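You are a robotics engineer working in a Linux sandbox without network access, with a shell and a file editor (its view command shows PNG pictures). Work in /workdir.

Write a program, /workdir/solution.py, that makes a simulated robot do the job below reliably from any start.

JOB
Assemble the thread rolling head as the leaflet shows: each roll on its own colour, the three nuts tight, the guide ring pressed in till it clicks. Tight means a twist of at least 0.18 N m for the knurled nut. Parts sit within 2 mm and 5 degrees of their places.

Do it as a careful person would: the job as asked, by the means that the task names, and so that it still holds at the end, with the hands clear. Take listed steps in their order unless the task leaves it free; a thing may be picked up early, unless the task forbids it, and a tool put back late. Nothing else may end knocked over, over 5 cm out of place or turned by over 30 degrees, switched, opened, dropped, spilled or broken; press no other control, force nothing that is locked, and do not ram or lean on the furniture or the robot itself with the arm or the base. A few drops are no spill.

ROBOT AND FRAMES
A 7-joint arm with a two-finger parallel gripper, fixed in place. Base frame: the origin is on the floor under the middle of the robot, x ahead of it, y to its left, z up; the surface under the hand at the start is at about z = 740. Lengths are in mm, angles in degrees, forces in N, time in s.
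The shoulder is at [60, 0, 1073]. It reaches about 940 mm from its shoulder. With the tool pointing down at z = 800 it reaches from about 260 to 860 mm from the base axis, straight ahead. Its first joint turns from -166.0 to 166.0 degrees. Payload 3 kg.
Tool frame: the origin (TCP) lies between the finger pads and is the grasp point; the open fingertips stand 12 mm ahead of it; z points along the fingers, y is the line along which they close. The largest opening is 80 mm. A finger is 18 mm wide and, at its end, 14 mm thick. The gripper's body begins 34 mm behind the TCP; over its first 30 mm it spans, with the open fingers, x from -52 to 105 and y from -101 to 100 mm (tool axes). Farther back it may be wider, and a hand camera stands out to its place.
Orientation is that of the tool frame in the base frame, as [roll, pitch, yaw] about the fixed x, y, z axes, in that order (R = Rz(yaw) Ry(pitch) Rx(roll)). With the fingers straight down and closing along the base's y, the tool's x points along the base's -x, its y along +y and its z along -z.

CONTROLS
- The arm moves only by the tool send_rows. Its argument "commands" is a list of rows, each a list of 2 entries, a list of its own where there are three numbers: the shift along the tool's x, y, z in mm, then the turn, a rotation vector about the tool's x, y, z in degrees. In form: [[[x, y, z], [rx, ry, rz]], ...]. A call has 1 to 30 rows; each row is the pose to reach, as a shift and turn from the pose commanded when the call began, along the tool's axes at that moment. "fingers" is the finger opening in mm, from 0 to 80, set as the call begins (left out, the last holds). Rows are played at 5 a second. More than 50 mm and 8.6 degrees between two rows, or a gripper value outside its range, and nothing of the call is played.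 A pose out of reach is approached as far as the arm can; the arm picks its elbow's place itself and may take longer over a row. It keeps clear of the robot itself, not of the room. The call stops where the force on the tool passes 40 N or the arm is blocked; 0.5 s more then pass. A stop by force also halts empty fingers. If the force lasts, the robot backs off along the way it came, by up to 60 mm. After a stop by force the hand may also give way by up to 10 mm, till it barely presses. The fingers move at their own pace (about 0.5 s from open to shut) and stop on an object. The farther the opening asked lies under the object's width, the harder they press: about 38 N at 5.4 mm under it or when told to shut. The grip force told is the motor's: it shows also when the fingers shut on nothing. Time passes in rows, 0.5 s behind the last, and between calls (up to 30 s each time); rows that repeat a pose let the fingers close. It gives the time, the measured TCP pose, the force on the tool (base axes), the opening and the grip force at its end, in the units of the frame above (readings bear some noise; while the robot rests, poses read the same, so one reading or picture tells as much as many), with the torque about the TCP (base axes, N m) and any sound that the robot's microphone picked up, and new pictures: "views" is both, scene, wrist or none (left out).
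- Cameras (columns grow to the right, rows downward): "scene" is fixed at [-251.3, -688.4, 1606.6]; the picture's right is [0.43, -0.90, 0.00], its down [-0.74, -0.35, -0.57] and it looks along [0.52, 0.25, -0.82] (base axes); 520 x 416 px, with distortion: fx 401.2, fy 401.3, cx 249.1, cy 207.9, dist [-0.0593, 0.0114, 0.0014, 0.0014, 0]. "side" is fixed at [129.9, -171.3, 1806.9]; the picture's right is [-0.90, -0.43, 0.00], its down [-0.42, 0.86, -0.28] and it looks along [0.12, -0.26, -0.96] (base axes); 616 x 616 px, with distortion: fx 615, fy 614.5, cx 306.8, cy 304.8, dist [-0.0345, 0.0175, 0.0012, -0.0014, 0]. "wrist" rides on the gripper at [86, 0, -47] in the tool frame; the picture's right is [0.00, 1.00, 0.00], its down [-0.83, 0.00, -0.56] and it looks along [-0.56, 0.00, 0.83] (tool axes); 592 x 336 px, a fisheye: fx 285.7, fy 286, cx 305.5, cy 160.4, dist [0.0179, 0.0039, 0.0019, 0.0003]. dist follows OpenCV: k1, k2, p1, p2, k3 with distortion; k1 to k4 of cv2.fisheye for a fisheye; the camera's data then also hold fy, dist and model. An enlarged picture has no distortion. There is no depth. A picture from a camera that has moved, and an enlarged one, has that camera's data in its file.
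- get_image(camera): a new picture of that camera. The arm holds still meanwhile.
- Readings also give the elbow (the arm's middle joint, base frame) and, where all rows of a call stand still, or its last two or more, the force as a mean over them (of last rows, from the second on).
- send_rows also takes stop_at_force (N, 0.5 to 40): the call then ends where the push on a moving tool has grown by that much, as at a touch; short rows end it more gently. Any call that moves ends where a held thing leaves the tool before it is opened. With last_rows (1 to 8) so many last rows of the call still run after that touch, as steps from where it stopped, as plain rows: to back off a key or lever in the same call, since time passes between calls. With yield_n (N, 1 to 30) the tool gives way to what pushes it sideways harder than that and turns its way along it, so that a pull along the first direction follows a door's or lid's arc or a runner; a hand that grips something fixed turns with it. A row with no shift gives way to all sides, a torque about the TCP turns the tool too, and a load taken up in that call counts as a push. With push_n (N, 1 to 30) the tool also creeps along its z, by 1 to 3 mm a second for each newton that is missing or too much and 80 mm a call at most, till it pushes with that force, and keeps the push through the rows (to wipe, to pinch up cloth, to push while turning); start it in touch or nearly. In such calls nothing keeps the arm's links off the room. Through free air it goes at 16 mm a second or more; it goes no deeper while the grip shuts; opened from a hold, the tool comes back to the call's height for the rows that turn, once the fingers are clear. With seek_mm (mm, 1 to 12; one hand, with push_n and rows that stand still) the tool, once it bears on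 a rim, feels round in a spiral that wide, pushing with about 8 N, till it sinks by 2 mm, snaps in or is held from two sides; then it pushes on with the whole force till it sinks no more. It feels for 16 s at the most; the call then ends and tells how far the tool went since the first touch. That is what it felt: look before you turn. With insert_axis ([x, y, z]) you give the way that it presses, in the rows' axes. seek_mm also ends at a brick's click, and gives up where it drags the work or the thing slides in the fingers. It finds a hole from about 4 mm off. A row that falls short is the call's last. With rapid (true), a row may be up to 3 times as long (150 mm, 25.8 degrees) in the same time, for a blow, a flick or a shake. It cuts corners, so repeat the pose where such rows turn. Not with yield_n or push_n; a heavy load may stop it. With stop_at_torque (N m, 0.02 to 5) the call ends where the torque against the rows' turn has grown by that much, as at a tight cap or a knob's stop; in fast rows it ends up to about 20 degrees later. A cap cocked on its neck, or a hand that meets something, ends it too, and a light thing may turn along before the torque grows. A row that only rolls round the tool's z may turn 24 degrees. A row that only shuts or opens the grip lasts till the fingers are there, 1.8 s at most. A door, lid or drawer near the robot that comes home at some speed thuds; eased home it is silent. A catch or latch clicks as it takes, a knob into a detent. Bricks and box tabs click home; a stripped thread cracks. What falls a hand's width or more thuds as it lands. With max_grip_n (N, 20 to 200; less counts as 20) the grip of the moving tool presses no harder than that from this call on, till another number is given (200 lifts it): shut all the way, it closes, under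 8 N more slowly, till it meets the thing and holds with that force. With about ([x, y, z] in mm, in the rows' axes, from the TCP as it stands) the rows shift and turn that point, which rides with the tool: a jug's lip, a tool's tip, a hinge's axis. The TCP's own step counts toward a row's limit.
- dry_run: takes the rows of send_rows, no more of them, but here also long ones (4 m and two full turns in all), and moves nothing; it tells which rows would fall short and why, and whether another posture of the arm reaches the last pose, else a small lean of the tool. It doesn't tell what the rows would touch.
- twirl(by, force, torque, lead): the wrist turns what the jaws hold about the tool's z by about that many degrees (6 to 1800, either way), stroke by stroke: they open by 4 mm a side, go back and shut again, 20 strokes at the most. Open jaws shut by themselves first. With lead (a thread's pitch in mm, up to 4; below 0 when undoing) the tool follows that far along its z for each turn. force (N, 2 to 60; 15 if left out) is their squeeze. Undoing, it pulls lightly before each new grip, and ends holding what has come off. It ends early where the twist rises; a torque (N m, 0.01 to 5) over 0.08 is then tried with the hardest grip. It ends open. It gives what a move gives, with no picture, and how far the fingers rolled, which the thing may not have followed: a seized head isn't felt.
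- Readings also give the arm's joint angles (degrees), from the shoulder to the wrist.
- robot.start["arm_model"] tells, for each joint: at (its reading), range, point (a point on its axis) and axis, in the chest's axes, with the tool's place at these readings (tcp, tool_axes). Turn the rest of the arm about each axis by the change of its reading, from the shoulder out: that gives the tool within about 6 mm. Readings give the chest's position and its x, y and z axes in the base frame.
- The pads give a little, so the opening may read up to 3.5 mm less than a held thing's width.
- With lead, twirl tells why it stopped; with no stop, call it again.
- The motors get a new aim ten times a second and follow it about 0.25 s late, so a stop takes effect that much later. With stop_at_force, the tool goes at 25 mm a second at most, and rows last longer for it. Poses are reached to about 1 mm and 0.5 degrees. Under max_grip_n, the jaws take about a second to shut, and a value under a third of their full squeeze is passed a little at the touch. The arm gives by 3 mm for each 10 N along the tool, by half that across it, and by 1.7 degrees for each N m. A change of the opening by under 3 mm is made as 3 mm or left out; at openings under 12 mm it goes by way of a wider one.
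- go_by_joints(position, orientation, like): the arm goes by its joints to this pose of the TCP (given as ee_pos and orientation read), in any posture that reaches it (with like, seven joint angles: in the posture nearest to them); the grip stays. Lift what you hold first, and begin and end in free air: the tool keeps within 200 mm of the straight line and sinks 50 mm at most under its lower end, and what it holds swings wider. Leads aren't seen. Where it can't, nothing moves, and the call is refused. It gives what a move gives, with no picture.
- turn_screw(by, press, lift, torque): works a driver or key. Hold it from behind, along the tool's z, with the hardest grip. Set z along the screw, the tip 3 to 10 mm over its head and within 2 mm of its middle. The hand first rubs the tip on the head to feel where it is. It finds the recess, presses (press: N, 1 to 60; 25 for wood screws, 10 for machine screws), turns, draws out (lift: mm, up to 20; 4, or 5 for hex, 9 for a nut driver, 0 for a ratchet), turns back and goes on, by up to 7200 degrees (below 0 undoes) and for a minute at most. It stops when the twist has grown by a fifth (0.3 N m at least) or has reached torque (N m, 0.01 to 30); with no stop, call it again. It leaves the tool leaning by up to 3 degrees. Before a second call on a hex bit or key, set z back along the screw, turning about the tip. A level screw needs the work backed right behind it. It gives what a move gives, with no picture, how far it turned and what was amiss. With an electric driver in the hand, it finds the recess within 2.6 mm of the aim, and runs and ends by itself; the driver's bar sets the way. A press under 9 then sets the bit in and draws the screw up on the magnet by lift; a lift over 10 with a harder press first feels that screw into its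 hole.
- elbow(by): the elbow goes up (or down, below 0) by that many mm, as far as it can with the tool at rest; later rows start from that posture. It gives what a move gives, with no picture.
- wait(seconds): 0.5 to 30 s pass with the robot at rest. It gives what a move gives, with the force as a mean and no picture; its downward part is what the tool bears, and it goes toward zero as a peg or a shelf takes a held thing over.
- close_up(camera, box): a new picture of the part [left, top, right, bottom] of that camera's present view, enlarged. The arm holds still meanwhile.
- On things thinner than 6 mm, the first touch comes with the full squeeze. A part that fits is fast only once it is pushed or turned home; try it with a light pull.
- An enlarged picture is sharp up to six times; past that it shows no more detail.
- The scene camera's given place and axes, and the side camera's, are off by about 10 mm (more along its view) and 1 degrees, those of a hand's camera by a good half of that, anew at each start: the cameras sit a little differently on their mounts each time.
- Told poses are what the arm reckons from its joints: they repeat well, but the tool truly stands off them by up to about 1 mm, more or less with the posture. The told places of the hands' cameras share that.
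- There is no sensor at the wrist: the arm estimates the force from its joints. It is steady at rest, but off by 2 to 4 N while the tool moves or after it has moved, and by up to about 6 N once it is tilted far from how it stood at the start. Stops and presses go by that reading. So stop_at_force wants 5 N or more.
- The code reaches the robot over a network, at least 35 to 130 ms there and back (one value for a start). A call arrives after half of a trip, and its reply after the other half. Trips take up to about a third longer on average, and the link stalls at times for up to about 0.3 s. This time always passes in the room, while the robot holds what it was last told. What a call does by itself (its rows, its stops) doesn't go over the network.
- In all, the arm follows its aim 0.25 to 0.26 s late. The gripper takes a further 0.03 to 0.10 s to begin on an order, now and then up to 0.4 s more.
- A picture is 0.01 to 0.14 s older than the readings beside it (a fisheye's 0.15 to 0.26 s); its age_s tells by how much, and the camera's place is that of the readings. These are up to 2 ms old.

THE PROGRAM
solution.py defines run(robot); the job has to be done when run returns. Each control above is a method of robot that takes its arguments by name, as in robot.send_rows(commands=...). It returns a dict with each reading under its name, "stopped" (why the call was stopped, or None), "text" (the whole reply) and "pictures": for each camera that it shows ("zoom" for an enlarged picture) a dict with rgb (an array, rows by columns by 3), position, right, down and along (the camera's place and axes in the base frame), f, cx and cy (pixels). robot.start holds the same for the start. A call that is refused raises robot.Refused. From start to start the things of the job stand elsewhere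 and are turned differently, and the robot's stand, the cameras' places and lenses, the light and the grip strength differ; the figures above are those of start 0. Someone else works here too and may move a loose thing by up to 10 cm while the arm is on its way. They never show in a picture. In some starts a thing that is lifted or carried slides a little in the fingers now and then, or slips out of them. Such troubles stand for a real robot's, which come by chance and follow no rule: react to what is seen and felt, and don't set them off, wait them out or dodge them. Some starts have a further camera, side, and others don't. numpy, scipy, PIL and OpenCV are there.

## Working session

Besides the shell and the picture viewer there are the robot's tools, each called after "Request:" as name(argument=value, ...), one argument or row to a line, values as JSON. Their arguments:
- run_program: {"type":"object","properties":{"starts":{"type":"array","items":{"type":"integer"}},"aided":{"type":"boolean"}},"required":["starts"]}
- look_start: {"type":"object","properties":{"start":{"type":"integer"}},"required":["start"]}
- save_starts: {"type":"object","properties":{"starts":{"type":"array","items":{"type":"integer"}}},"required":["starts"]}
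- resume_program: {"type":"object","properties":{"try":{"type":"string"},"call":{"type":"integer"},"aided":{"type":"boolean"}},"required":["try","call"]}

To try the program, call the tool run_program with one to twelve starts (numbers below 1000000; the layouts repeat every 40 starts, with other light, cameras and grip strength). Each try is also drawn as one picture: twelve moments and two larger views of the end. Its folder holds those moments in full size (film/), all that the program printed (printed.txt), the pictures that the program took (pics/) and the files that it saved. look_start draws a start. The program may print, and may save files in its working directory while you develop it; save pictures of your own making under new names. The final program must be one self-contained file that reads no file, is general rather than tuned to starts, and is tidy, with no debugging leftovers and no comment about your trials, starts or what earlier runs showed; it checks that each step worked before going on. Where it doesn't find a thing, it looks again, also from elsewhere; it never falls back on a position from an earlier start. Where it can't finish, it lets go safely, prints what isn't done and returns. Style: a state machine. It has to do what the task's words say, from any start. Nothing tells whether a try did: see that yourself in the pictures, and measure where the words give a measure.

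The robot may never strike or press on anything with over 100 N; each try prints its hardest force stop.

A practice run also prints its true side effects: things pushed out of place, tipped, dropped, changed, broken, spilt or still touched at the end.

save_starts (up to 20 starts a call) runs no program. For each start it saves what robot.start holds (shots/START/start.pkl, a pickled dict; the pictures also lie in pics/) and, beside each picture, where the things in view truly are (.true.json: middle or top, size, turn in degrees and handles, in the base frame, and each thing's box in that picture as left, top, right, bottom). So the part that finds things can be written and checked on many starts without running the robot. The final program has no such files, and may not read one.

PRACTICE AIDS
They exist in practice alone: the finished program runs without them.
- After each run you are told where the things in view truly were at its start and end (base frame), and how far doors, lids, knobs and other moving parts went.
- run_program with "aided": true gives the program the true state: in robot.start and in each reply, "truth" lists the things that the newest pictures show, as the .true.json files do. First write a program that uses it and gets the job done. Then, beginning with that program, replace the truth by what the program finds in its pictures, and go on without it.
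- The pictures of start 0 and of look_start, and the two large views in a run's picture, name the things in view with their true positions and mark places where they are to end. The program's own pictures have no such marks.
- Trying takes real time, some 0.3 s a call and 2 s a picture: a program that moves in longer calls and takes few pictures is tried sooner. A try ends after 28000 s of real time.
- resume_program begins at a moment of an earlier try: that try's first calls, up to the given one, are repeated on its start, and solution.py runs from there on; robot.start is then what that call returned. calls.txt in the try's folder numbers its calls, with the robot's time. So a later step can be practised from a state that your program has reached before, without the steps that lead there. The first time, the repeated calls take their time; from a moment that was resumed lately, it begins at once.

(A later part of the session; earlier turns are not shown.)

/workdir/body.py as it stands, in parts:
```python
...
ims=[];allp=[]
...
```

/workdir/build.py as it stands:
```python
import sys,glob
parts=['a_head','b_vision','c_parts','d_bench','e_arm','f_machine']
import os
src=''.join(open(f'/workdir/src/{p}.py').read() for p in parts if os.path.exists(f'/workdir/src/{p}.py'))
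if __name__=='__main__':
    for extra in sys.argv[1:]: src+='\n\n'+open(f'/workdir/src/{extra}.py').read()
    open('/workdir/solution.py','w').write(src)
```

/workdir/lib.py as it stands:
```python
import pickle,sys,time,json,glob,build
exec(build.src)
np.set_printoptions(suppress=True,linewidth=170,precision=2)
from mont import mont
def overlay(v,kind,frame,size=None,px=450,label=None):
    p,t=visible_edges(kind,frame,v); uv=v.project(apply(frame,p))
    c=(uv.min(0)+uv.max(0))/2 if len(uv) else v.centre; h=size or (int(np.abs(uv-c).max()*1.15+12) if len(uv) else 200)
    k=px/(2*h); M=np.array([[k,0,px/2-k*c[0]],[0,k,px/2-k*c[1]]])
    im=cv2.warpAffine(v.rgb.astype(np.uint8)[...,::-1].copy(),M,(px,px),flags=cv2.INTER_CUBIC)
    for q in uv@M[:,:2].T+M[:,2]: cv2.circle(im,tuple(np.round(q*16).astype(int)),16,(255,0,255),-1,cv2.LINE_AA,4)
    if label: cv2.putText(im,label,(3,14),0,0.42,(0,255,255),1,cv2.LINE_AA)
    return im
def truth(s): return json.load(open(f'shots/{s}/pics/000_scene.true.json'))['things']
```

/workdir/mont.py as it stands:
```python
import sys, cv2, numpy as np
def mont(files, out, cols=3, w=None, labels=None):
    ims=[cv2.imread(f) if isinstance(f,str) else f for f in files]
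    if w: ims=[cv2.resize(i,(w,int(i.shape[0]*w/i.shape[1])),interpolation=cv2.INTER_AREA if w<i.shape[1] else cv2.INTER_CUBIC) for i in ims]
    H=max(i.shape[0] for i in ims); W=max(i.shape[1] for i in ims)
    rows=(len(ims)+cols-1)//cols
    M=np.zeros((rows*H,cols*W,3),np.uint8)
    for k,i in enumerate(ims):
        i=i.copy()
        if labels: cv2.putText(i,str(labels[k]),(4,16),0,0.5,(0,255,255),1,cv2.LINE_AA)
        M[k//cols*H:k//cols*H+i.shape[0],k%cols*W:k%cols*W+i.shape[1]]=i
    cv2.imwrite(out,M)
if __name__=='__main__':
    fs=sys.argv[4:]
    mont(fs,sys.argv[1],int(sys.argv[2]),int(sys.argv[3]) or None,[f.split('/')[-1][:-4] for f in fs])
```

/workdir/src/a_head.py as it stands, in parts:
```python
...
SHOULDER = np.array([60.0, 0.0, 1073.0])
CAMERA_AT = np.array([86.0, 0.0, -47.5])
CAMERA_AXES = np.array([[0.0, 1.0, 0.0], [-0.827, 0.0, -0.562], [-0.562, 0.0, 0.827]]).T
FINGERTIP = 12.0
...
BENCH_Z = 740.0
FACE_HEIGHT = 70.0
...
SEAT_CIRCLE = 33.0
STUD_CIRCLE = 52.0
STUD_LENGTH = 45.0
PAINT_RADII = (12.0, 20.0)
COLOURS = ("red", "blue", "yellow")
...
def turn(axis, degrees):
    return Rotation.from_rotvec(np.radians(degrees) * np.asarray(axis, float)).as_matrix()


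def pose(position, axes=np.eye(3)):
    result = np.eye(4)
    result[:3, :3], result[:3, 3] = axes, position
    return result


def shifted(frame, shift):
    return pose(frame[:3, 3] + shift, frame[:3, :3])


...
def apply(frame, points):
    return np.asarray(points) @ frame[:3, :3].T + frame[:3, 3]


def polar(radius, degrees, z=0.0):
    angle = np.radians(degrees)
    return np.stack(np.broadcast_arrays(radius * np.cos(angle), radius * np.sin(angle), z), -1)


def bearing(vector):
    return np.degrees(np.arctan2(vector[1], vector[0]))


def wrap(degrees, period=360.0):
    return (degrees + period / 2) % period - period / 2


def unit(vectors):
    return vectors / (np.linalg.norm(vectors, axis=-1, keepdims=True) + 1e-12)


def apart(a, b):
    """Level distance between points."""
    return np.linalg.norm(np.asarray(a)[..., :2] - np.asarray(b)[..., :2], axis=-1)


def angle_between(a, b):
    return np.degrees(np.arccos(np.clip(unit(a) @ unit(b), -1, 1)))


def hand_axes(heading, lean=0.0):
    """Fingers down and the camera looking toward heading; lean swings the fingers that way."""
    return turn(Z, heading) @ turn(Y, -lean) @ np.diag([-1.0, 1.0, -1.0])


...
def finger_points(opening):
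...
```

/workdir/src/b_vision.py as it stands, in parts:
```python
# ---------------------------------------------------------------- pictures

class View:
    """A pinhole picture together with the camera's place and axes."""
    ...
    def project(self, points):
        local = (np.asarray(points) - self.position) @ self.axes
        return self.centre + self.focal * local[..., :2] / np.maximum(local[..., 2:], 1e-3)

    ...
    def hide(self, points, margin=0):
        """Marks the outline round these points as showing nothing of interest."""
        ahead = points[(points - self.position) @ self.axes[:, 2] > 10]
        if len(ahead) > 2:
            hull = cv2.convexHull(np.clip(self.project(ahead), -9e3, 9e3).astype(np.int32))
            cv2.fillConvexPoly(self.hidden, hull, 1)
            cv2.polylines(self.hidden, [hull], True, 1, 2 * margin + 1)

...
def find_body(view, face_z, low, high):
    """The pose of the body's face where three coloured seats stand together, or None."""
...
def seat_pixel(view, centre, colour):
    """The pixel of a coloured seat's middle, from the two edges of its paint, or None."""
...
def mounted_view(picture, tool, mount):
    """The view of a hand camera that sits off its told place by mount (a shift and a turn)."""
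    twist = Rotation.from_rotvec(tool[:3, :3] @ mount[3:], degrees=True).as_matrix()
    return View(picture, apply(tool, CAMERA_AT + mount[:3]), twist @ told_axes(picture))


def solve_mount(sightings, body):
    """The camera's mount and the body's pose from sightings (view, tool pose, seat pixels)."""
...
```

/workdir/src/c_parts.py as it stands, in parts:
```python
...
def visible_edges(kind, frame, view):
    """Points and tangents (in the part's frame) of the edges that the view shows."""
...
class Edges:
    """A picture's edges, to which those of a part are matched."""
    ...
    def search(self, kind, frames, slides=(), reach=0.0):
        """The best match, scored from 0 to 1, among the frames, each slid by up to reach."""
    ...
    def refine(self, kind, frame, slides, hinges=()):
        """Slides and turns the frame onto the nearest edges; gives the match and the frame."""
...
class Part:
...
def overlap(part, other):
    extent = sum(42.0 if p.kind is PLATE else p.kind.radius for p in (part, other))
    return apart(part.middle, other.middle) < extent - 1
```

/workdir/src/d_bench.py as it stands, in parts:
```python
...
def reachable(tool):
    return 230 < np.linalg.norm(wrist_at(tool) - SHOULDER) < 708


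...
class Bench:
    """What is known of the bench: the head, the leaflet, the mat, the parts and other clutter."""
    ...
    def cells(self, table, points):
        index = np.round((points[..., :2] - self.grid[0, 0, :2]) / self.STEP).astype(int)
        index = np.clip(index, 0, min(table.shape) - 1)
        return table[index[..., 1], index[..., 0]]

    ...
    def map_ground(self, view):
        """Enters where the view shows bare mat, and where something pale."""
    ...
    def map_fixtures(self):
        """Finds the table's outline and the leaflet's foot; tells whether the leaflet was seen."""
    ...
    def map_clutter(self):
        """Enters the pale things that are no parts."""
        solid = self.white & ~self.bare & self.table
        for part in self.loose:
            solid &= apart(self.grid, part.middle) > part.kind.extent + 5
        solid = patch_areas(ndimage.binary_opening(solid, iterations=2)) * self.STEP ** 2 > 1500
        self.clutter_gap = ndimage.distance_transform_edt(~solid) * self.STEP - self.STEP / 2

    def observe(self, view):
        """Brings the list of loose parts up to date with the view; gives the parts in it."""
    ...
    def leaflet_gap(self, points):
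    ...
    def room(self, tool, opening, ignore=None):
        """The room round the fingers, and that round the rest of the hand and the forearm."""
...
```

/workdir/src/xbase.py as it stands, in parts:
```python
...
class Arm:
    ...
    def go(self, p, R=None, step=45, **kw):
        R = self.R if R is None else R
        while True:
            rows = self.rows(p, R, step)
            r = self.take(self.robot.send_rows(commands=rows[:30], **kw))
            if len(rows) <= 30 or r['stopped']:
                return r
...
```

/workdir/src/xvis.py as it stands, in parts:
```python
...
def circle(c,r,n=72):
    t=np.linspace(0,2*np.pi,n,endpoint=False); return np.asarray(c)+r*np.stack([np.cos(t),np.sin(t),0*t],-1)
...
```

```bash
cd /workdir && cat > src/e_arm.py <<'E'
# ---------------------------------------------------------------- the arm

class Trouble(Exception):
    """A step did not go as it should."""


def azimuth(point):
    return bearing(point - SHOULDER)


def hand_pose(position, heading, lean=0.0):
    """A tool pose whose heading is counted from the direction away from the robot."""
    return pose(position, hand_axes(azimuth(position) + heading, lean))


def heading_of(tool):
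    return wrap(bearing(tool[:3, 1]) - 90 - azimuth(tool[:3, 3]) - 45) + 45


def viewing_pose(target, heading, lean, distance):
    """The tool pose that aims the hand camera at the target."""
    axes = hand_axes(azimuth(target) + heading, lean)
    return pose(target - axes @ (CAMERA_AT + distance * CAMERA_AXES[:, 2]), axes)


def between(start, goal):
    """Eased poses from start to goal, round the robot's base and within the wrist's range."""
    def coordinates(tool):
        position, heading = tool[:3, 3], heading_of(tool)
        tilt = Rotation.from_matrix(hand_pose(position, heading)[:3, :3].T @ tool[:3, :3])
        return np.r_[apart(position, SHOULDER), azimuth(position), position[2], heading, tilt.as_rotvec(degrees=True)]

    first, last = coordinates(start), coordinates(goal)
    change = last - first
    length = np.linalg.norm([change[0], np.radians(change[1]) * max(first[0], last[0]), change[2]])
    angle = abs(change[1] + change[3]) + np.linalg.norm(change[4:])
    shares = np.linspace(0, 1, int(1.5 * max(length / 46, angle / 8)) + 2)[1:]
    poses = []
    for share in shares ** 2 * (3 - 2 * shares):
        radius, around, z, heading, *tilt = first + share * change
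        upright = hand_pose(SHOULDER * [1, 1, 0] + polar(radius, around, z), heading)
        poses.append(upright @ pose(np.zeros(3), Rotation.from_rotvec(tilt, degrees=True).as_matrix()))
    return poses


class Arm:
    """The robot's controls in terms of poses, and its latest readings."""

    def __init__(self, robot):
        self.robot = robot
        self.mount = np.zeros(6)
        self.lens = robot.start["pictures"]["wrist"]
        self.note(robot.start)

    def note(self, reply):
        self.reply = reply
        self.tool = pose(reply["ee_pos"], Rotation.from_euler("xyz", reply["orientation"], degrees=True).as_matrix())
        self.width = reply["grip_width"]
        return reply.get("stopped")

    def play(self, poses, **options):
        """Sends the poses as rows; gives the reason for a stop, if there was one."""
        for first in range(0, len(poses), 20):
            rows = [np.linalg.inv(self.tool) @ goal for goal in poses[first:first + 20]]
            rows = [[row[:3, 3].tolist(), Rotation.from_matrix(row[:3, :3]).as_rotvec(degrees=True).tolist()]
                    for row in rows]
            stopped = self.note(self.robot.send_rows(commands=rows, **options))
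            if stopped:
                return stopped
        return None

    def move(self, *goals, **options):
        """Goes through the goals in free air and comes to rest at the last."""
        poses = [self.tool]
        for goal in goals:
            poses += between(poses[-1], goal)
        stopped = self.play(poses[1:] + 2 * poses[-1:], **options)
        if stopped or self.miss(goals[-1]) > 6:
            raise Trouble(f"the arm did not get there ({stopped or 'out of reach'})")

    def miss(self, goal):
        turned = Rotation.from_matrix(self.tool[:3, :3].T @ goal[:3, :3]).magnitude()
        return np.linalg.norm(self.tool[:3, 3] - goal[:3, 3]) + 50 * turned

    def settle(self, goal):
        for _ in range(3):
            if self.miss(goal) > 0.2:
                self.move(goal)

    def lower(self, depth, force, step=2.0):
        """Goes straight down until something bears the hand; tells whether something did."""
        drops = np.linspace(0, depth, int(depth / step) + 2)[1:]
        return bool(self.play([shifted(self.tool, -drop * Z) for drop in drops], stop_at_force=force))

    def fingers(self, opening):
        self.play(2 * [self.tool], fingers=float(np.clip(opening, 0, 80)))

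    def look(self, target, half):
        """An enlarged picture from the hand camera, half pixels to each side of the target."""
        ray = (apply(np.linalg.inv(self.tool), target) - CAMERA_AT) @ CAMERA_AXES
        pixel = [self.lens["cx"], self.lens["cy"]] + self.lens["f"] * np.radians(angle_between(ray, Z)) * unit(ray[:2])
        column, row = np.clip(pixel, half, np.array(self.lens["rgb"].shape[1::-1]) - half)
        box = [int(edge) for edge in (column - half, row - half, column + half, row + half)]
        view = mounted_view(self.robot.close_up(camera="wrist", box=box)["pictures"]["zoom"], self.tool, self.mount)
        for finger in finger_points(self.width):
            view.hide(apply(self.tool, finger), 4)
        return view


E
cat > src/f_machine.py <<'E'
# ---------------------------------------------------------------- the job

CRUISE_HEIGHT = 195.0   # of the hand over the bench
HEADINGS = np.arange(-90, 181, 10)


@dataclass(eq=False)
class Step:
    """One part to fit: where it is to end, and the level at which it first meets the head."""
    kind: Kind
    seat: np.ndarray
    mouth: float


def leaflet_steps(body):
    def steps(kinds, circle, first, foot, mouth):
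        return [Step(kind, body @ pose(polar(circle, first + 120 * i, foot)), body[2, 3] + mouth)
                for i, kind in enumerate(kinds)]

    spindle_top = SPINDLE.height - SEAT_DEPTH
    plate_top = SLEEVE.height + PLATE_THICKNESS
    boss_top = SLEEVE.height + PLATE.height
    return (steps(3 * [SPINDLE], SEAT_CIRCLE, 0, -SEAT_DEPTH, 0)
            + steps(3 * [BUSH], SEAT_CIRCLE, 0, 0, spindle_top)
            + steps(ROLLS, SEAT_CIRCLE, 0, 0, spindle_top)
            + steps(3 * [SLEEVE], STUD_CIRCLE, 60, 0, STUD_LENGTH)
            + steps([PLATE], 0, 0, SLEEVE.height, STUD_LENGTH)
            + steps(3 * [NUT], STUD_CIRCLE, 60, plate_top, STUD_LENGTH)
            + steps([RING], 0, 0, boss_top - RING.shoulder, boss_top))


def grasp_pose(part, heading, lean):
    cos, sin, _ = polar(1, abs(lean))
    height = part.kind.height - part.kind.grip_depth + FINGERTIP * cos + 9 * sin
    return hand_pose(apply(part.frame, height * Z), heading, lean)


def at_height(tool, z):
    return shifted(tool, (z - tool[2, 3]) * Z)


class Assembly:
    """The state machine: each state is a method that gives the next state, or None at the end."""

    def __init__(self, robot):
        self.robot = robot
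        self.arm = Arm(robot)
        self.body = self.bench = None
        self.steps = []
        self.part = None        # the part that the hand is after, or holds
        self.held = None        # its frame in the tool's, while it is held
        self.grasp = None
        self.opening = 80.0

    @property
    def step(self):
        return self.steps[0]

    def run(self):
        state = self.find_head
        while state:
            state = state()

    # ------------------------------------------------------------ getting about

    def travel(self, goal, **options):
        """Goes to the goal over the top of everything on the bench."""
        def waypoint(tool, z):
            radius = apart(tool[:3, 3], SHOULDER)
            inward = polar(np.clip(radius, 360, 740) - radius, azimuth(tool[:3, 3]))
            return shifted(at_height(tool, max(z, tool[2, 3])), inward)

        for z in BENCH_Z + CRUISE_HEIGHT + np.arange(0, 150, 30):
            route = [at_height(self.arm.tool, max(z, self.arm.tool[2, 3])), waypoint(self.arm.tool, z),
                     waypoint(goal, z), at_height(goal, max(z, goal[2, 3]))]
            poses = [tool for leg in zip(route, route[1:]) for tool in between(*leg)]
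            if not self.bench or min(self.bench.leaflet_gap(apply(tool, HAND)).min() for tool in poses) > 15:
                break
        self.arm.move(*route, goal, **options)

    def look_at(self, target, heading, leans, distance, half):
        """A picture of the target with the first of the leans that is in reach, or None."""
        for lean in leans:
            tool = viewing_pose(target, heading, lean, distance)
            if reachable(tool):
                self.travel(tool)
                return self.arm.look(target, half)
        return None

    # ------------------------------------------------------------ getting to know the bench

    def find_head(self):
        picture = self.robot.start["pictures"]["scene"]
        self.body = find_body(View(picture), BENCH_Z + FACE_HEIGHT, (-500, -1000), (1000, 1000))
        return self.calibrate

    def calibrate(self):
        sightings = []
        for heading, lean, distance in ((0, -20, 300), (0, -30, 200), (-90, -10, 190), (0, 5, 200), (100, -10, 190)):
            centre = self.body[:3, 3]
            view = self.look_at(centre, heading, (lean,), distance, 130 if distance > 250 else 100)
            body = view and find_body(view, centre[2], centre - 110, centre + 110)
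            if body is not None:
                self.body = body
                pixels = [seat_pixel(view, apply(body, polar(SEAT_CIRCLE, 120 * i)), colour)
                          for i, colour in enumerate(COLOURS)]
                if all(pixel is not None for pixel in pixels):
                    sightings.append((view, self.arm.tool, np.array(pixels)))
        self.arm.mount, self.body, misfit = solve_mount(sightings, self.body)
        self.bench = Bench(self.body)
        self.steps = leaflet_steps(self.body)
        return self.survey

    def survey(self):
        views = []
        for across in (345, 115, -115, -345):
            target = apply(self.body, [-25, across, -FACE_HEIGHT])
            heading = wrap(bearing(self.body[:3, 0]) + 180 - azimuth(target))
            views.append(self.look_at(target, heading, (-20, -10, 0, 10, -30), 430, 160))
        views = [view for view in views if view]
        for view in views:
            self.bench.map_ground(view)
        self.bench.map_fixtures()
        for view in views:
            self.bench.observe(view)
        self.bench.map_clutter()
        return self.choose

    # ------------------------------------------------------------ picking up

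    def plan_grasp(self, part):
        """The heading, lean and opening that leave the most room round the hand, or None."""
        best, plan = -np.inf, None
        for lean in (0, -10, 10, -20, 20, -25, 25, -30, -35, -40):
            for heading in HEADINGS:
                tool = grasp_pose(part, heading, lean)
                if not all(reachable(shifted(tool, rise * Z)) for rise in (0, 100, 170)):
                    continue
                for slack in (16, 9):
                    fingers, hand = self.bench.room(tool, part.kind.width + slack, part)
                    merit = (3 * min(fingers, 6) + min(hand, 20) + slack / 2
                             - (8 + abs(lean) / 3) * bool(lean) - abs(heading - 20) / 60)
                    if fingers > 0.5 and hand > 6 and merit > best:
                        best, plan = merit, (heading, lean, part.kind.width + slack)
            if best > 36:
                break
        return plan

    def choose(self):
        if not self.steps:
            return self.finish
        parts = [part for part in self.bench.loose if part.kind is self.step.kind]
        self.part = min(parts, key=lambda part: apart(part.middle, self.body[:3, 3]))
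        return self.approach

    def approach(self):
        heading, lean, self.opening = self.plan_grasp(self.part)
        kind = self.part.kind
        hover = shifted(grasp_pose(self.part, heading, lean), (kind.grip_depth + 40) * Z)
        self.travel(hover, fingers=self.opening)
        seen = self.bench.observe(self.arm.look(self.part.middle, 165 if kind is PLATE else 130))
        seen = [part for part in seen if part.kind is kind and apart(part.middle, self.part.middle) < 8]
        if not seen:
            raise Trouble("not seen")
        self.bench.loose = [part for part in self.bench.loose if not overlap(part, seen[0])] + seen[:1]
        self.part = seen[0]
        self.grasp = grasp_pose(self.part, heading, lean)
        return self.grip

    def grip(self):
        arm, kind = self.arm, self.part.kind
        above = shifted(self.grasp, (kind.grip_depth + 5) * Z)
        arm.move(above)
        arm.settle(above)
        if arm.lower(kind.grip_depth + 5, 10, 4):
            raise Trouble("the fingers met something")
        arm.fingers(0)
        if not kind.width - 4.5 < arm.width < kind.width + 1.5:
            raise Trouble("the grip is wrong")
        self.held = np.linalg.inv(arm.tool) @ self.part.frame
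        self.held[1, 3] = 0
        self.bench.loose.remove(self.part)
        return self.relay if angle_between(arm.tool[:3, 2], -Z) > 5 else self.carry

    def relay(self):
        """Sets a part that was only in reach of the leaning hand down where it can be taken upright."""
        arm, bench, kind = self.arm, self.bench, self.part.kind
        spots = bench.grid[::8, ::8].reshape(-1, 3)
        spots = spots[(abs(apart(spots, SHOULDER) - 560) < 170) & bench.cells(bench.bare, spots)]
        spots = spots[bench.gap(spots + Z) > kind.extent + 30]
        for spot in sorted(spots, key=lambda spot: apart(spot, self.part.middle)):
            spin = turn(Z, azimuth(spot) - azimuth(self.part.middle))
            frame = pose(spot, spin @ self.part.frame[:3, :3])
            tool = frame @ np.linalg.inv(self.held)
            rim = spot + polar(kind.extent + 25, np.arange(0, 360, 20))
            if bench.cells(bench.bare, rim).all() and reachable(tool) and min(bench.room(tool, self.opening)) > 12:
                break
        else:
            raise Trouble("no free place")
        self.travel(shifted(tool, 12 * Z))
        arm.lower(12.5, 7, 1.5)
        arm.fingers(self.opening)
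        arm.move(shifted(arm.tool, (kind.grip_depth + 20) * Z))
        self.held, self.part = None, Part(kind, frame)
        bench.loose.append(self.part)
        return self.approach

    # ------------------------------------------------------------ fitting

    def seated_tool(self, yaw):
        """The tool pose at which the held part sits in its place, turned there by yaw."""
        return self.step.seat @ pose(np.zeros(3), turn(Z, yaw)) @ np.linalg.inv(self.held)

    def plan_fit(self):
        """The turn of the part in its place, and how far over it the fingers have to let go."""
        kind = self.part.kind
        best, plan = -np.inf, None
        for yaw in range(0, 360, 120 if kind is PLATE else 5):
            tool = self.seated_tool(yaw)
            heading = heading_of(tool)
            if not (-100 <= heading <= 190 and reachable(tool)):
                continue
            for short in range(0, 20, 2):
                fingers, hand = self.bench.room(shifted(tool, short * Z), kind.width + 5)
                merit = min(fingers, 6) + min(hand, 15) / 3 - short - abs(heading - 20) / 60
                if kind is PLATE or fingers > 1 and hand > 5:
                    if merit > best:
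                        best, plan = merit, (yaw, short)
                    break
        return plan

    def over_mouth(self, yaw, gap):
        return shifted(self.seated_tool(yaw), (self.step.mouth + gap - self.step.seat[2, 3]) * Z)

    def carry(self):
        self.yaw, self.short = self.plan_fit()
        clear = self.body[2, 3] + STUD_LENGTH + 15 - self.step.mouth
        self.travel(self.over_mouth(self.yaw, clear))
        return self.align

    def align(self):
        arm, kind = self.arm, self.part.kind
        frame = arm.tool @ self.held
        edges = Edges(arm.look(frame[:3, 3], 165 if kind is PLATE else 100 if kind.radius > 15 else 75))
        x, y, z = arm.tool[:3, :3].T
        _, found = edges.search(kind, [frame], (x, z), 3)
        match, found = edges.refine(kind, found, (x, y, z), (y, z) if kind is PLATE else (y,))
        self.report(edges, kind, frame, found, match)
        goal = self.over_mouth(self.yaw, 3)
        arm.move(goal)
        arm.settle(goal)
        return self.insert

    def insert(self):
        arm, kind = self.arm, self.part.kind
        goal = shifted(self.seated_tool(self.yaw), self.short * Z)
        touched = arm.lower(arm.tool[2, 3] - goal[2, 3] + (0 if self.short else 2), 8)
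        print("  left", round(arm.tool[2, 3] - goal[2, 3], 1), touched, arm.reply["force"], "short", self.short)
        if kind is NUT:
            return self.tighten
        if kind is RING:
            return self.press
        if arm.tool[2, 3] - goal[2, 3] > 4:
            raise Trouble("stuck")
        return self.release

    def tighten(self):
        return None

    def press(self):
        return None

    def release(self):
        arm, kind = self.arm, self.part.kind
        arm.fingers(kind.width + 5)
        arm.move(at_height(arm.tool, self.body[2, 3] + 95))
        self.held = None
        return self.check

    def check(self):
        kind = self.part.kind
        self.bench.fitted.append(Part(kind, self.step.seat))
        self.steps.pop(0)
        return self.choose

    def finish(self):
        return None


def run(robot):
    Assembly(robot).run()
E
sed -i 's/^STUD_LENGTH = 45.0/STUD_LENGTH = 45.0\nSEAT_DEPTH = 14.0/' src/a_head.py
cat > src/z_dev.py <<'E'
import pickle, traceback, base64, zlib, sys, time


class Logged:
    def __init__(self, robot):
        self.robot, self.start, self.Refused = robot, robot.start, robot.Refused
        self.calls = []
        self.state = ''

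    def __getattr__(self, name):
        def call(**kw):
            r = getattr(self.robot, name)(**kw)
            self.calls.append((self.state, name, kw, {k: v for k, v in r.items() if k != 'pictures'}))
            if r.get('stopped') and 'stop_at_force' not in kw or 'ound' in r['text'] or name == 'twirl':
                print('  !', len(self.calls), name, r['text'][:DEV_TEXT].replace('\n', ' | '))
            return r
        return call


DEV_TEXT = 330
STOP_AT = None
RESUME = None


def snapshot(m):
    def enc(o):
        if isinstance(o, Part): return ('Part', o.kind.name, o.frame, o.sureness)
        if isinstance(o, Step): return ('Step', o.kind.name, o.seat, o.mouth)
        if isinstance(o, list): return [enc(x) for x in o]
        return o
    d = {k: enc(v) for k, v in m.__dict__.items() if k not in ('robot', 'arm', 'bench')}
    b = m.bench and {k: enc(v) for k, v in m.bench.__dict__.items() if k not in ('grid', 'clutter_gap')}
    return zlib.compress(pickle.dumps((d, b, m.arm.mount, {k: m.arm.lens[k] for k in ('f', 'cx', 'cy')})))


def restore(m, blob):
    K = {k.name: k for k in KINDS}
    def dec(o):
        if isinstance(o, tuple) and isinstance(o[0], str) and o[0] == 'Part': return Part(K[o[1]], o[2], o[3])
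        if isinstance(o, tuple) and isinstance(o[0], str) and o[0] == 'Step': return Step(K[o[1]], o[2], o[3])
        if isinstance(o, list): return [dec(x) for x in o]
        return o
    d, b, m.arm.mount, lens = pickle.loads(zlib.decompress(blob))
    m.__dict__.update({k: dec(v) for k, v in d.items()})
    if b:
        m.bench = Bench(m.body)
        m.bench.__dict__.update({k: dec(v) for k, v in b.items()})
        m.bench.map_clutter()
        for p in m.bench.loose:
            if m.part is not None and p.kind is m.part.kind and np.allclose(p.frame, m.part.frame): m.part = p


def report(self, edges, kind, frame, found, match):
    t = self.arm.tool
    d = t[:3, :3].T @ (found[:3, 3] - frame[:3, 3])
    w = t[:3, :3].T @ Rotation.from_matrix(found[:3, :3] @ frame[:3, :3].T).as_rotvec(degrees=True)
    print(f'  inhand {match:.2f}', d.round(2), w.round(1), 'w', self.arm.width)


Assembly.report = report


def run(robot):
    log = Logged(robot)
    views, snaps = [], []
    if RESUME:
        log.start = dict(robot.get_image(camera='wrist'))
        log.start.update({k: v for k, v in robot.wait(seconds=0.5).items() if k != 'pictures'})
    m = Assembly(log)
    look = m.arm.look
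    def logged_look(*a, **k):
        v = look(*a, **k)
        views.append(dict(call=len(log.calls), state=log.state, png=cv2.imencode('.png', v.rgb.astype(np.uint8))[1], f=v.focal, c=v.centre,
                          position=v.position, axes=v.axes, tool=m.arm.tool, width=m.arm.width, held=m.held,
                          kind=m.part and m.part.kind.name, frame=m.part and m.part.frame, seat=m.steps[0].seat if m.steps else None))
        return v
    m.arm.look = logged_look
    first = 'find_head'
    if RESUME:
        first, blob = RESUME
        restore(m, base64.b85decode(blob))
    names = [n for n in STATES if hasattr(Assembly, n)]
    def wrapped(name):
        f = getattr(Assembly, name)
        def g():
            log.state = name
            snaps.append((len(log.calls), name, len(m.steps), snapshot(m)))
            if name in LOUD: print(f'{name} c{len(log.calls)} t{m.arm.reply["time_s"]:.0f}', m.steps[0].kind.name if m.steps else '', flush=True)
            if STOP_AT and STOP_AT(name, m): raise SystemExit
            return f(m)
        g.__name__ = name
        return g
    for n in names: setattr(m, n, wrapped(n))
    if RESUME: m.find_head = getattr(m, first)
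    try:
        m.run()
    except SystemExit:
        pass
    except Exception:
        traceback.print_exc(file=sys.stdout, limit=-3)
    pickle.dump(dict(calls=log.calls, views=views, snaps=snaps, truth=robot.start.get('truth')), open('log.pkl', 'wb'))


STATES = 'find_head calibrate survey choose search approach grip relay carry align insert tighten press release check finish recover right_part put_down inspect'.split()
LOUD = ('survey', 'choose', 'relay', 'search', 'recover', 'finish')
E
python3 build.py z_dev && python3 -c "import solution"
```

```text
(no output)
```

Request:
run_program(
  starts=[2],
  aided=true,
)

```text
start 2: the program ran to its end; ended at 0 s after 0 calls; force stops 0; side effects: none; picture: runs/007_start2/film.png
truly, at the start (base frame, mm): roll spindle middle [306.0, 178.0, 763.0], turned 92.0 degrees; bronze bush middle [568.0, 156.0, 753.0], turned -17.0 degrees; red thread roll middle [469.0, 453.0, 753.0], turned 73.0 degrees; spacer sleeve middle [335.0, 248.0, 753.0], turned 162.0 degrees; roll spindle middle [323.0, 379.0, 763.0], turned 163.0 degrees; bronze bush middle [255.0, 433.0, 753.0], turned -30.0 degrees; yellow thread roll middle [192.0, 411.0, 753.0], turned -23.0 degrees; spacer sleeve middle [808.0, 236.0, 753.0], turned -97.0 degrees; roll spindle middle [201.0, 557.0, 763.0], turned -126.0 degrees; bronze bush middle [224.0, 635.0, 753.0], turned -21.0 degrees; blue thread roll middle [287.0, 324.0, 753.0], turned 125.0 degrees; spacer sleeve middle [716.0, 103.0, 753.0], turned -41.0 degrees; head plate middle [748.0, -34.0, 748.0], turned -27.0 degrees; knurled nut middle [725.0, 297.0, 748.0], turned -12.0 degrees; knurled nut middle [587.0, -28.0, 748.0], turned 69.0 degrees; knurled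 nut middle [615.0, 94.0, 748.0], turned 39.0 degrees
truly, at the end (base frame, mm): roll spindle middle [306.0, 178.0, 763.0], turned 92.0 degrees; bronze bush middle [568.0, 156.0, 753.0], turned -17.0 degrees; red thread roll middle [469.0, 453.0, 753.0], turned 73.0 degrees; spacer sleeve middle [335.0, 248.0, 753.0], turned 162.0 degrees; roll spindle middle [323.0, 379.0, 763.0], turned 163.0 degrees; bronze bush middle [255.0, 433.0, 753.0], turned -30.0 degrees; yellow thread roll middle [192.0, 411.0, 753.0], turned -23.0 degrees; spacer sleeve middle [808.0, 236.0, 753.0], turned -97.0 degrees; roll spindle middle [201.0, 557.0, 763.0], turned -126.0 degrees; bronze bush middle [224.0, 635.0, 753.0], turned -21.0 degrees; blue thread roll middle [287.0, 324.0, 753.0], turned 125.0 degrees; spacer sleeve middle [716.0, 103.0, 753.0], turned -41.0 degrees; head plate middle [748.0, -34.0, 748.0], turned -27.0 degrees; knurled nut middle [725.0, 297.0, 748.0], turned -12.0 degrees; knurled nut middle [587.0, -28.0, 748.0], turned 69.0 degrees; knurled nut middle [615.0, 94.0, 748.0], turned 39.0 degrees
Traceback (most recent call last):
  File "solution.py", line 870, in run
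    state = state()
  File "solution.py", line 1188, in g
    snaps.append((len(log.calls), name, len(m.steps), snapshot(m)))
                                                      ~~~~~~~~^^^
  File "solution.py", line 1134, in snapshot
    return zlib.compress(pickle.dumps((d, b, m.arm.mount, {k: m.arm.lens[k] for k in ('f', 'cx', 'cy')})))
                         ~~~~~~~~~~~~^^^^^^^^^^^^^^^^^^^^^^^^^^^^^^^^^^^^^^^^^^^^^^^^^^^^^^^^^^^^^^^^^^^^
AttributeError: Can't get local object 'run.<locals>.wrapped.<locals>.g'
```

```bash
cd /workdir && sed -i "s/if k not in ('robot', 'arm', 'bench')}/if k not in ('robot', 'arm', 'bench') and not callable(v)}/" src/z_dev.py && python3 build.py z_dev && wc -l src/*.py
```

```text
  105 src/a_head.py
  188 src/b_vision.py
  244 src/c_parts.py
  162 src/d_bench.py
  109 src/e_arm.py
  291 src/f_machine.py
   50 src/xbase.py
   61 src/xvis.py
  105 src/z_dev.py
 1315 total
```

Request:
run_program(
  starts=[2],
  aided=true,
)

```text
start 2: the program ran to its end; ended at 472 s after 271 calls; force stops 0; side effects: head plate is still touched; picture: runs/008_start2/film.png
truly, at the start (base frame, mm): roll spindle middle [306.0, 178.0, 763.0], turned 92.0 degrees; bronze bush middle [568.0, 156.0, 753.0], turned -17.0 degrees; red thread roll middle [469.0, 453.0, 753.0], turned 73.0 degrees; spacer sleeve middle [335.0, 248.0, 753.0], turned 162.0 degrees; roll spindle middle [323.0, 379.0, 763.0], turned 163.0 degrees; bronze bush middle [255.0, 433.0, 753.0], turned -30.0 degrees; yellow thread roll middle [192.0, 411.0, 753.0], turned -23.0 degrees; spacer sleeve middle [808.0, 236.0, 753.0], turned -97.0 degrees; roll spindle middle [201.0, 557.0, 763.0], turned -126.0 degrees; bronze bush middle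 [224.0, 635.0, 753.0], turned -21.0 degrees; blue thread roll middle [287.0, 324.0, 753.0], turned 125.0 degrees; spacer sleeve middle [716.0, 103.0, 753.0], turned -41.0 degrees; head plate middle [748.0, -34.0, 748.0], turned -27.0 degrees; knurled nut middle [725.0, 297.0, 748.0], turned -12.0 degrees; knurled nut middle [587.0, -28.0, 748.0], turned 69.0 degrees; knurled nut middle [615.0, 94.0, 748.0], turned 39.0 degrees
truly, at the end (base frame, mm): roll spindle middle [520.0, 282.0, 819.0], turned 84.0 degrees; bronze bush middle [464.0, 267.0, 823.0], turned 3.0 degrees; red thread roll middle [464.0, 267.0, 823.0], turned 98.0 degrees; spacer sleeve middle [502.0, 240.0, 823.0], turned -144.0 degrees; roll spindle middle [465.0, 267.0, 820.0], turned 153.0 degrees; bronze bush middle [520.0, 282.0, 823.0], turned -64.0 degrees; yellow thread roll middle [479.0, 323.0, 823.0], turned -38.0 degrees; spacer sleeve middle [438.0, 304.0, 823.0], turned -148.0 degrees; roll spindle middle [479.0, 322.0, 820.0], turned -167.0 degrees; bronze bush middle [479.0, 322.0, 823.0], turned -75.0 degrees; blue thread roll middle [520.0, 282.0, 823.0], turned 91.0 degrees; spacer sleeve middle [524.0, 327.0, 823.0], turned -27.0 degrees; head plate middle [494.0, 296.0, 846.0], turned -46.0 degrees; knurled nut middle [725.0, 297.0, 748.0], turned -12.0 degrees; knurled nut middle [587.0, -28.0, 748.0], turned 69.0 degrees; knurled nut middle [615.0, 94.0, 748.0], turned 39.0 degrees
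survey c14 t28 roll spindle
choose c23 t46 roll spindle
  inhand 0.74 [ 0.31  0.23 -0.24] [0.  0.1 0. ] w 13.0
  left -0.1 False [-1.4, -1.2, 4.4] short 0
choose c40 t76 roll spindle
relay c48 t89 roll spindle
  inhand 0.62 [ 0.98 -0.23 -0.15] [-0.   0.3  0. ] w 13.3
  left 0.0 False [0.5, -1.4, 5.9] short 0
choose c69 t125 roll spindle
  inhand 0.63 [ 0.3   0.46 -0.06] [-0.  -0.1  0. ] w 13.0
  left 0.4 True [-0.6, 0.3, 3.5] short 0
choose c88 t156 bronze bush
  inhand 0.78 [-0.87 -0.18  0.68] [-0.  -0.2 -0. ] w 20.8
  left 0.1 True [-0.7, -0.5, 2.6] short 0
choose c105 t185 bronze bush
  inhand 0.77 [-1.3  -0.12  0.62] [ 0.  -0.4  0. ] w 21.1
  left 0.0 False [-2.2, -0.8, 6.7] short 0
choose c123 t216 bronze bush
  inhand 0.77 [-1.15  0.08  1.04] [ 0.  -0.2  0. ] w 21.1
  left 0.1 False [-2.8, -1.3, 7.2] short 0
choose c142 t249 red thread roll
  inhand 0.82 [-0.32 -0.13 -0.02] [-0.   0.1 -0. ] w 43.4
  left 0.3 True [-0.8, -1.0, 0.2] short 0
choose c159 t278 blue thread roll
  inhand 0.79 [-0.9   0.15  0.18] [0.  0.6 0. ] w 43.4
  left 0.3 True [-0.7, 0.0, 1.1] short 0
choose c177 t308 yellow thread roll
  inhand 0.79 [-0.77 -0.07 -0.12] [0.  0.1 0. ] w 44.6
  left -0.3 False [-0.3, -0.2, -0.6] short 12
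choose c196 t340 spacer sleeve
  inhand 0.71 [ 0.17 -0.11 -0.28] [-0.  -0.1  0. ] w 14.9
  left -0.1 False [-2.6, -0.3, 6.7] short 0
choose c215 t373 spacer sleeve
  inhand 0.76 [ 0.58 -0.    0.06] [-0.   0.2  0. ] w 14.9
  left 0.2 True [0.7, 0.3, 3.0] short 0
choose c235 t408 spacer sleeve
  inhand 0.76 [-0.08  0.17  0.38] [-0.   0.2  0. ] w 14.9
  left 0.6 True [-2.2, -0.8, 2.1] short 0
choose c254 t443 head plate
  inhand 0.67 [-0.17  0.04  5.25] [-0.   0.   1.2] w 37.5
  left 5.3 True [0.3, -0.1, -3.0] short 0
Traceback (most recent call last):
  File "solution.py", line 870, in run
    state = state()
  File "solution.py", line 1191, in g
    return f(m)
  File "solution.py", line 1072, in insert
    raise Trouble("stuck")
<run_path>.Trouble: stuck
```

View /workdir/runs/008_start2/film.png

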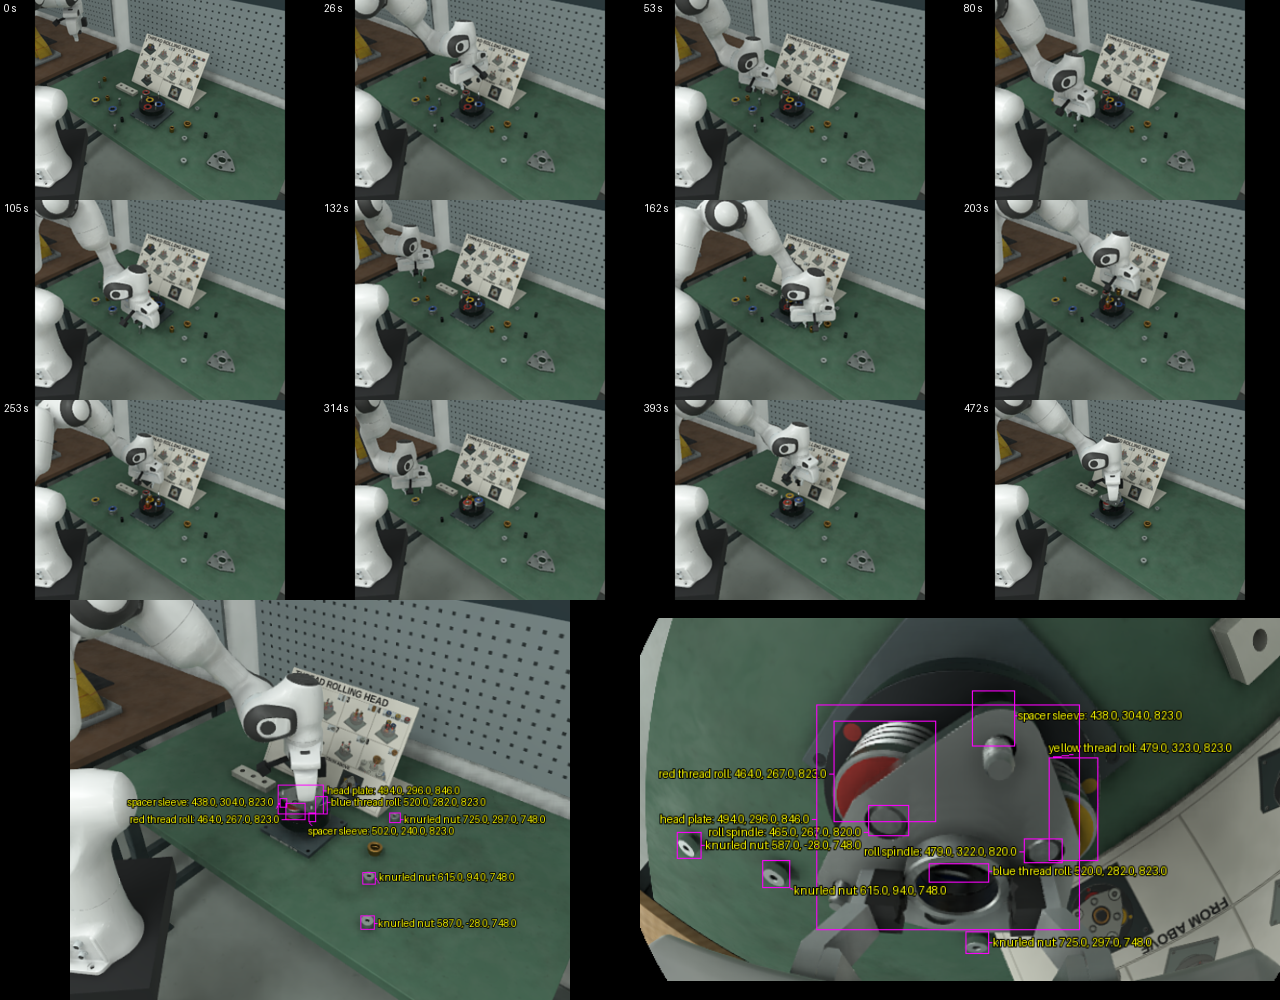

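```bash
cd /workdir && cat >> lib.py <<'E'
KN={k.name:k for k in KINDS}
def load(run): return pickle.load(open(glob.glob(f'/workdir/runs/{run}*/log.pkl')[0],'rb'))
def view_of(d):
    v=View(dict(rgb=cv2.imdecode(d['png'],1),f=d['f'],cx=d['c'][0],cy=d['c'][1]),d['position'],d['axes'])
    for f in finger_points(d['width']): v.hide(apply(d['tool'],f),4)
    return v
def bgr(v): return v.rgb.astype(np.uint8)[...,::-1].copy()
def dots(im,v,kind,frame,col=(255,0,255)):
    p,t=visible_edges(kind,frame,v)
    for q in v.project(apply(frame,p)): cv2.circle(im,tuple(np.round(q*16).astype(int)),18,col,-1,cv2.LINE_AA,4)
    return im
E
cat > t_hand.py <<'E'
from lib import *
L=load(sys.argv[1]); ims=[]
D=[d for d in L['views'] if d['state']=='align']
for i in map(int,sys.argv[2:]):
    d=D[i]; v=view_of(d); ims.append(dots(bgr(v),v,KN[d['kind']],d['tool']@d['held']))
mont(ims,'v/a.png',4,490)
E
python3 t_hand.py 008 0 1 3 5 6 8 10 12
```

```text
(no output)
```

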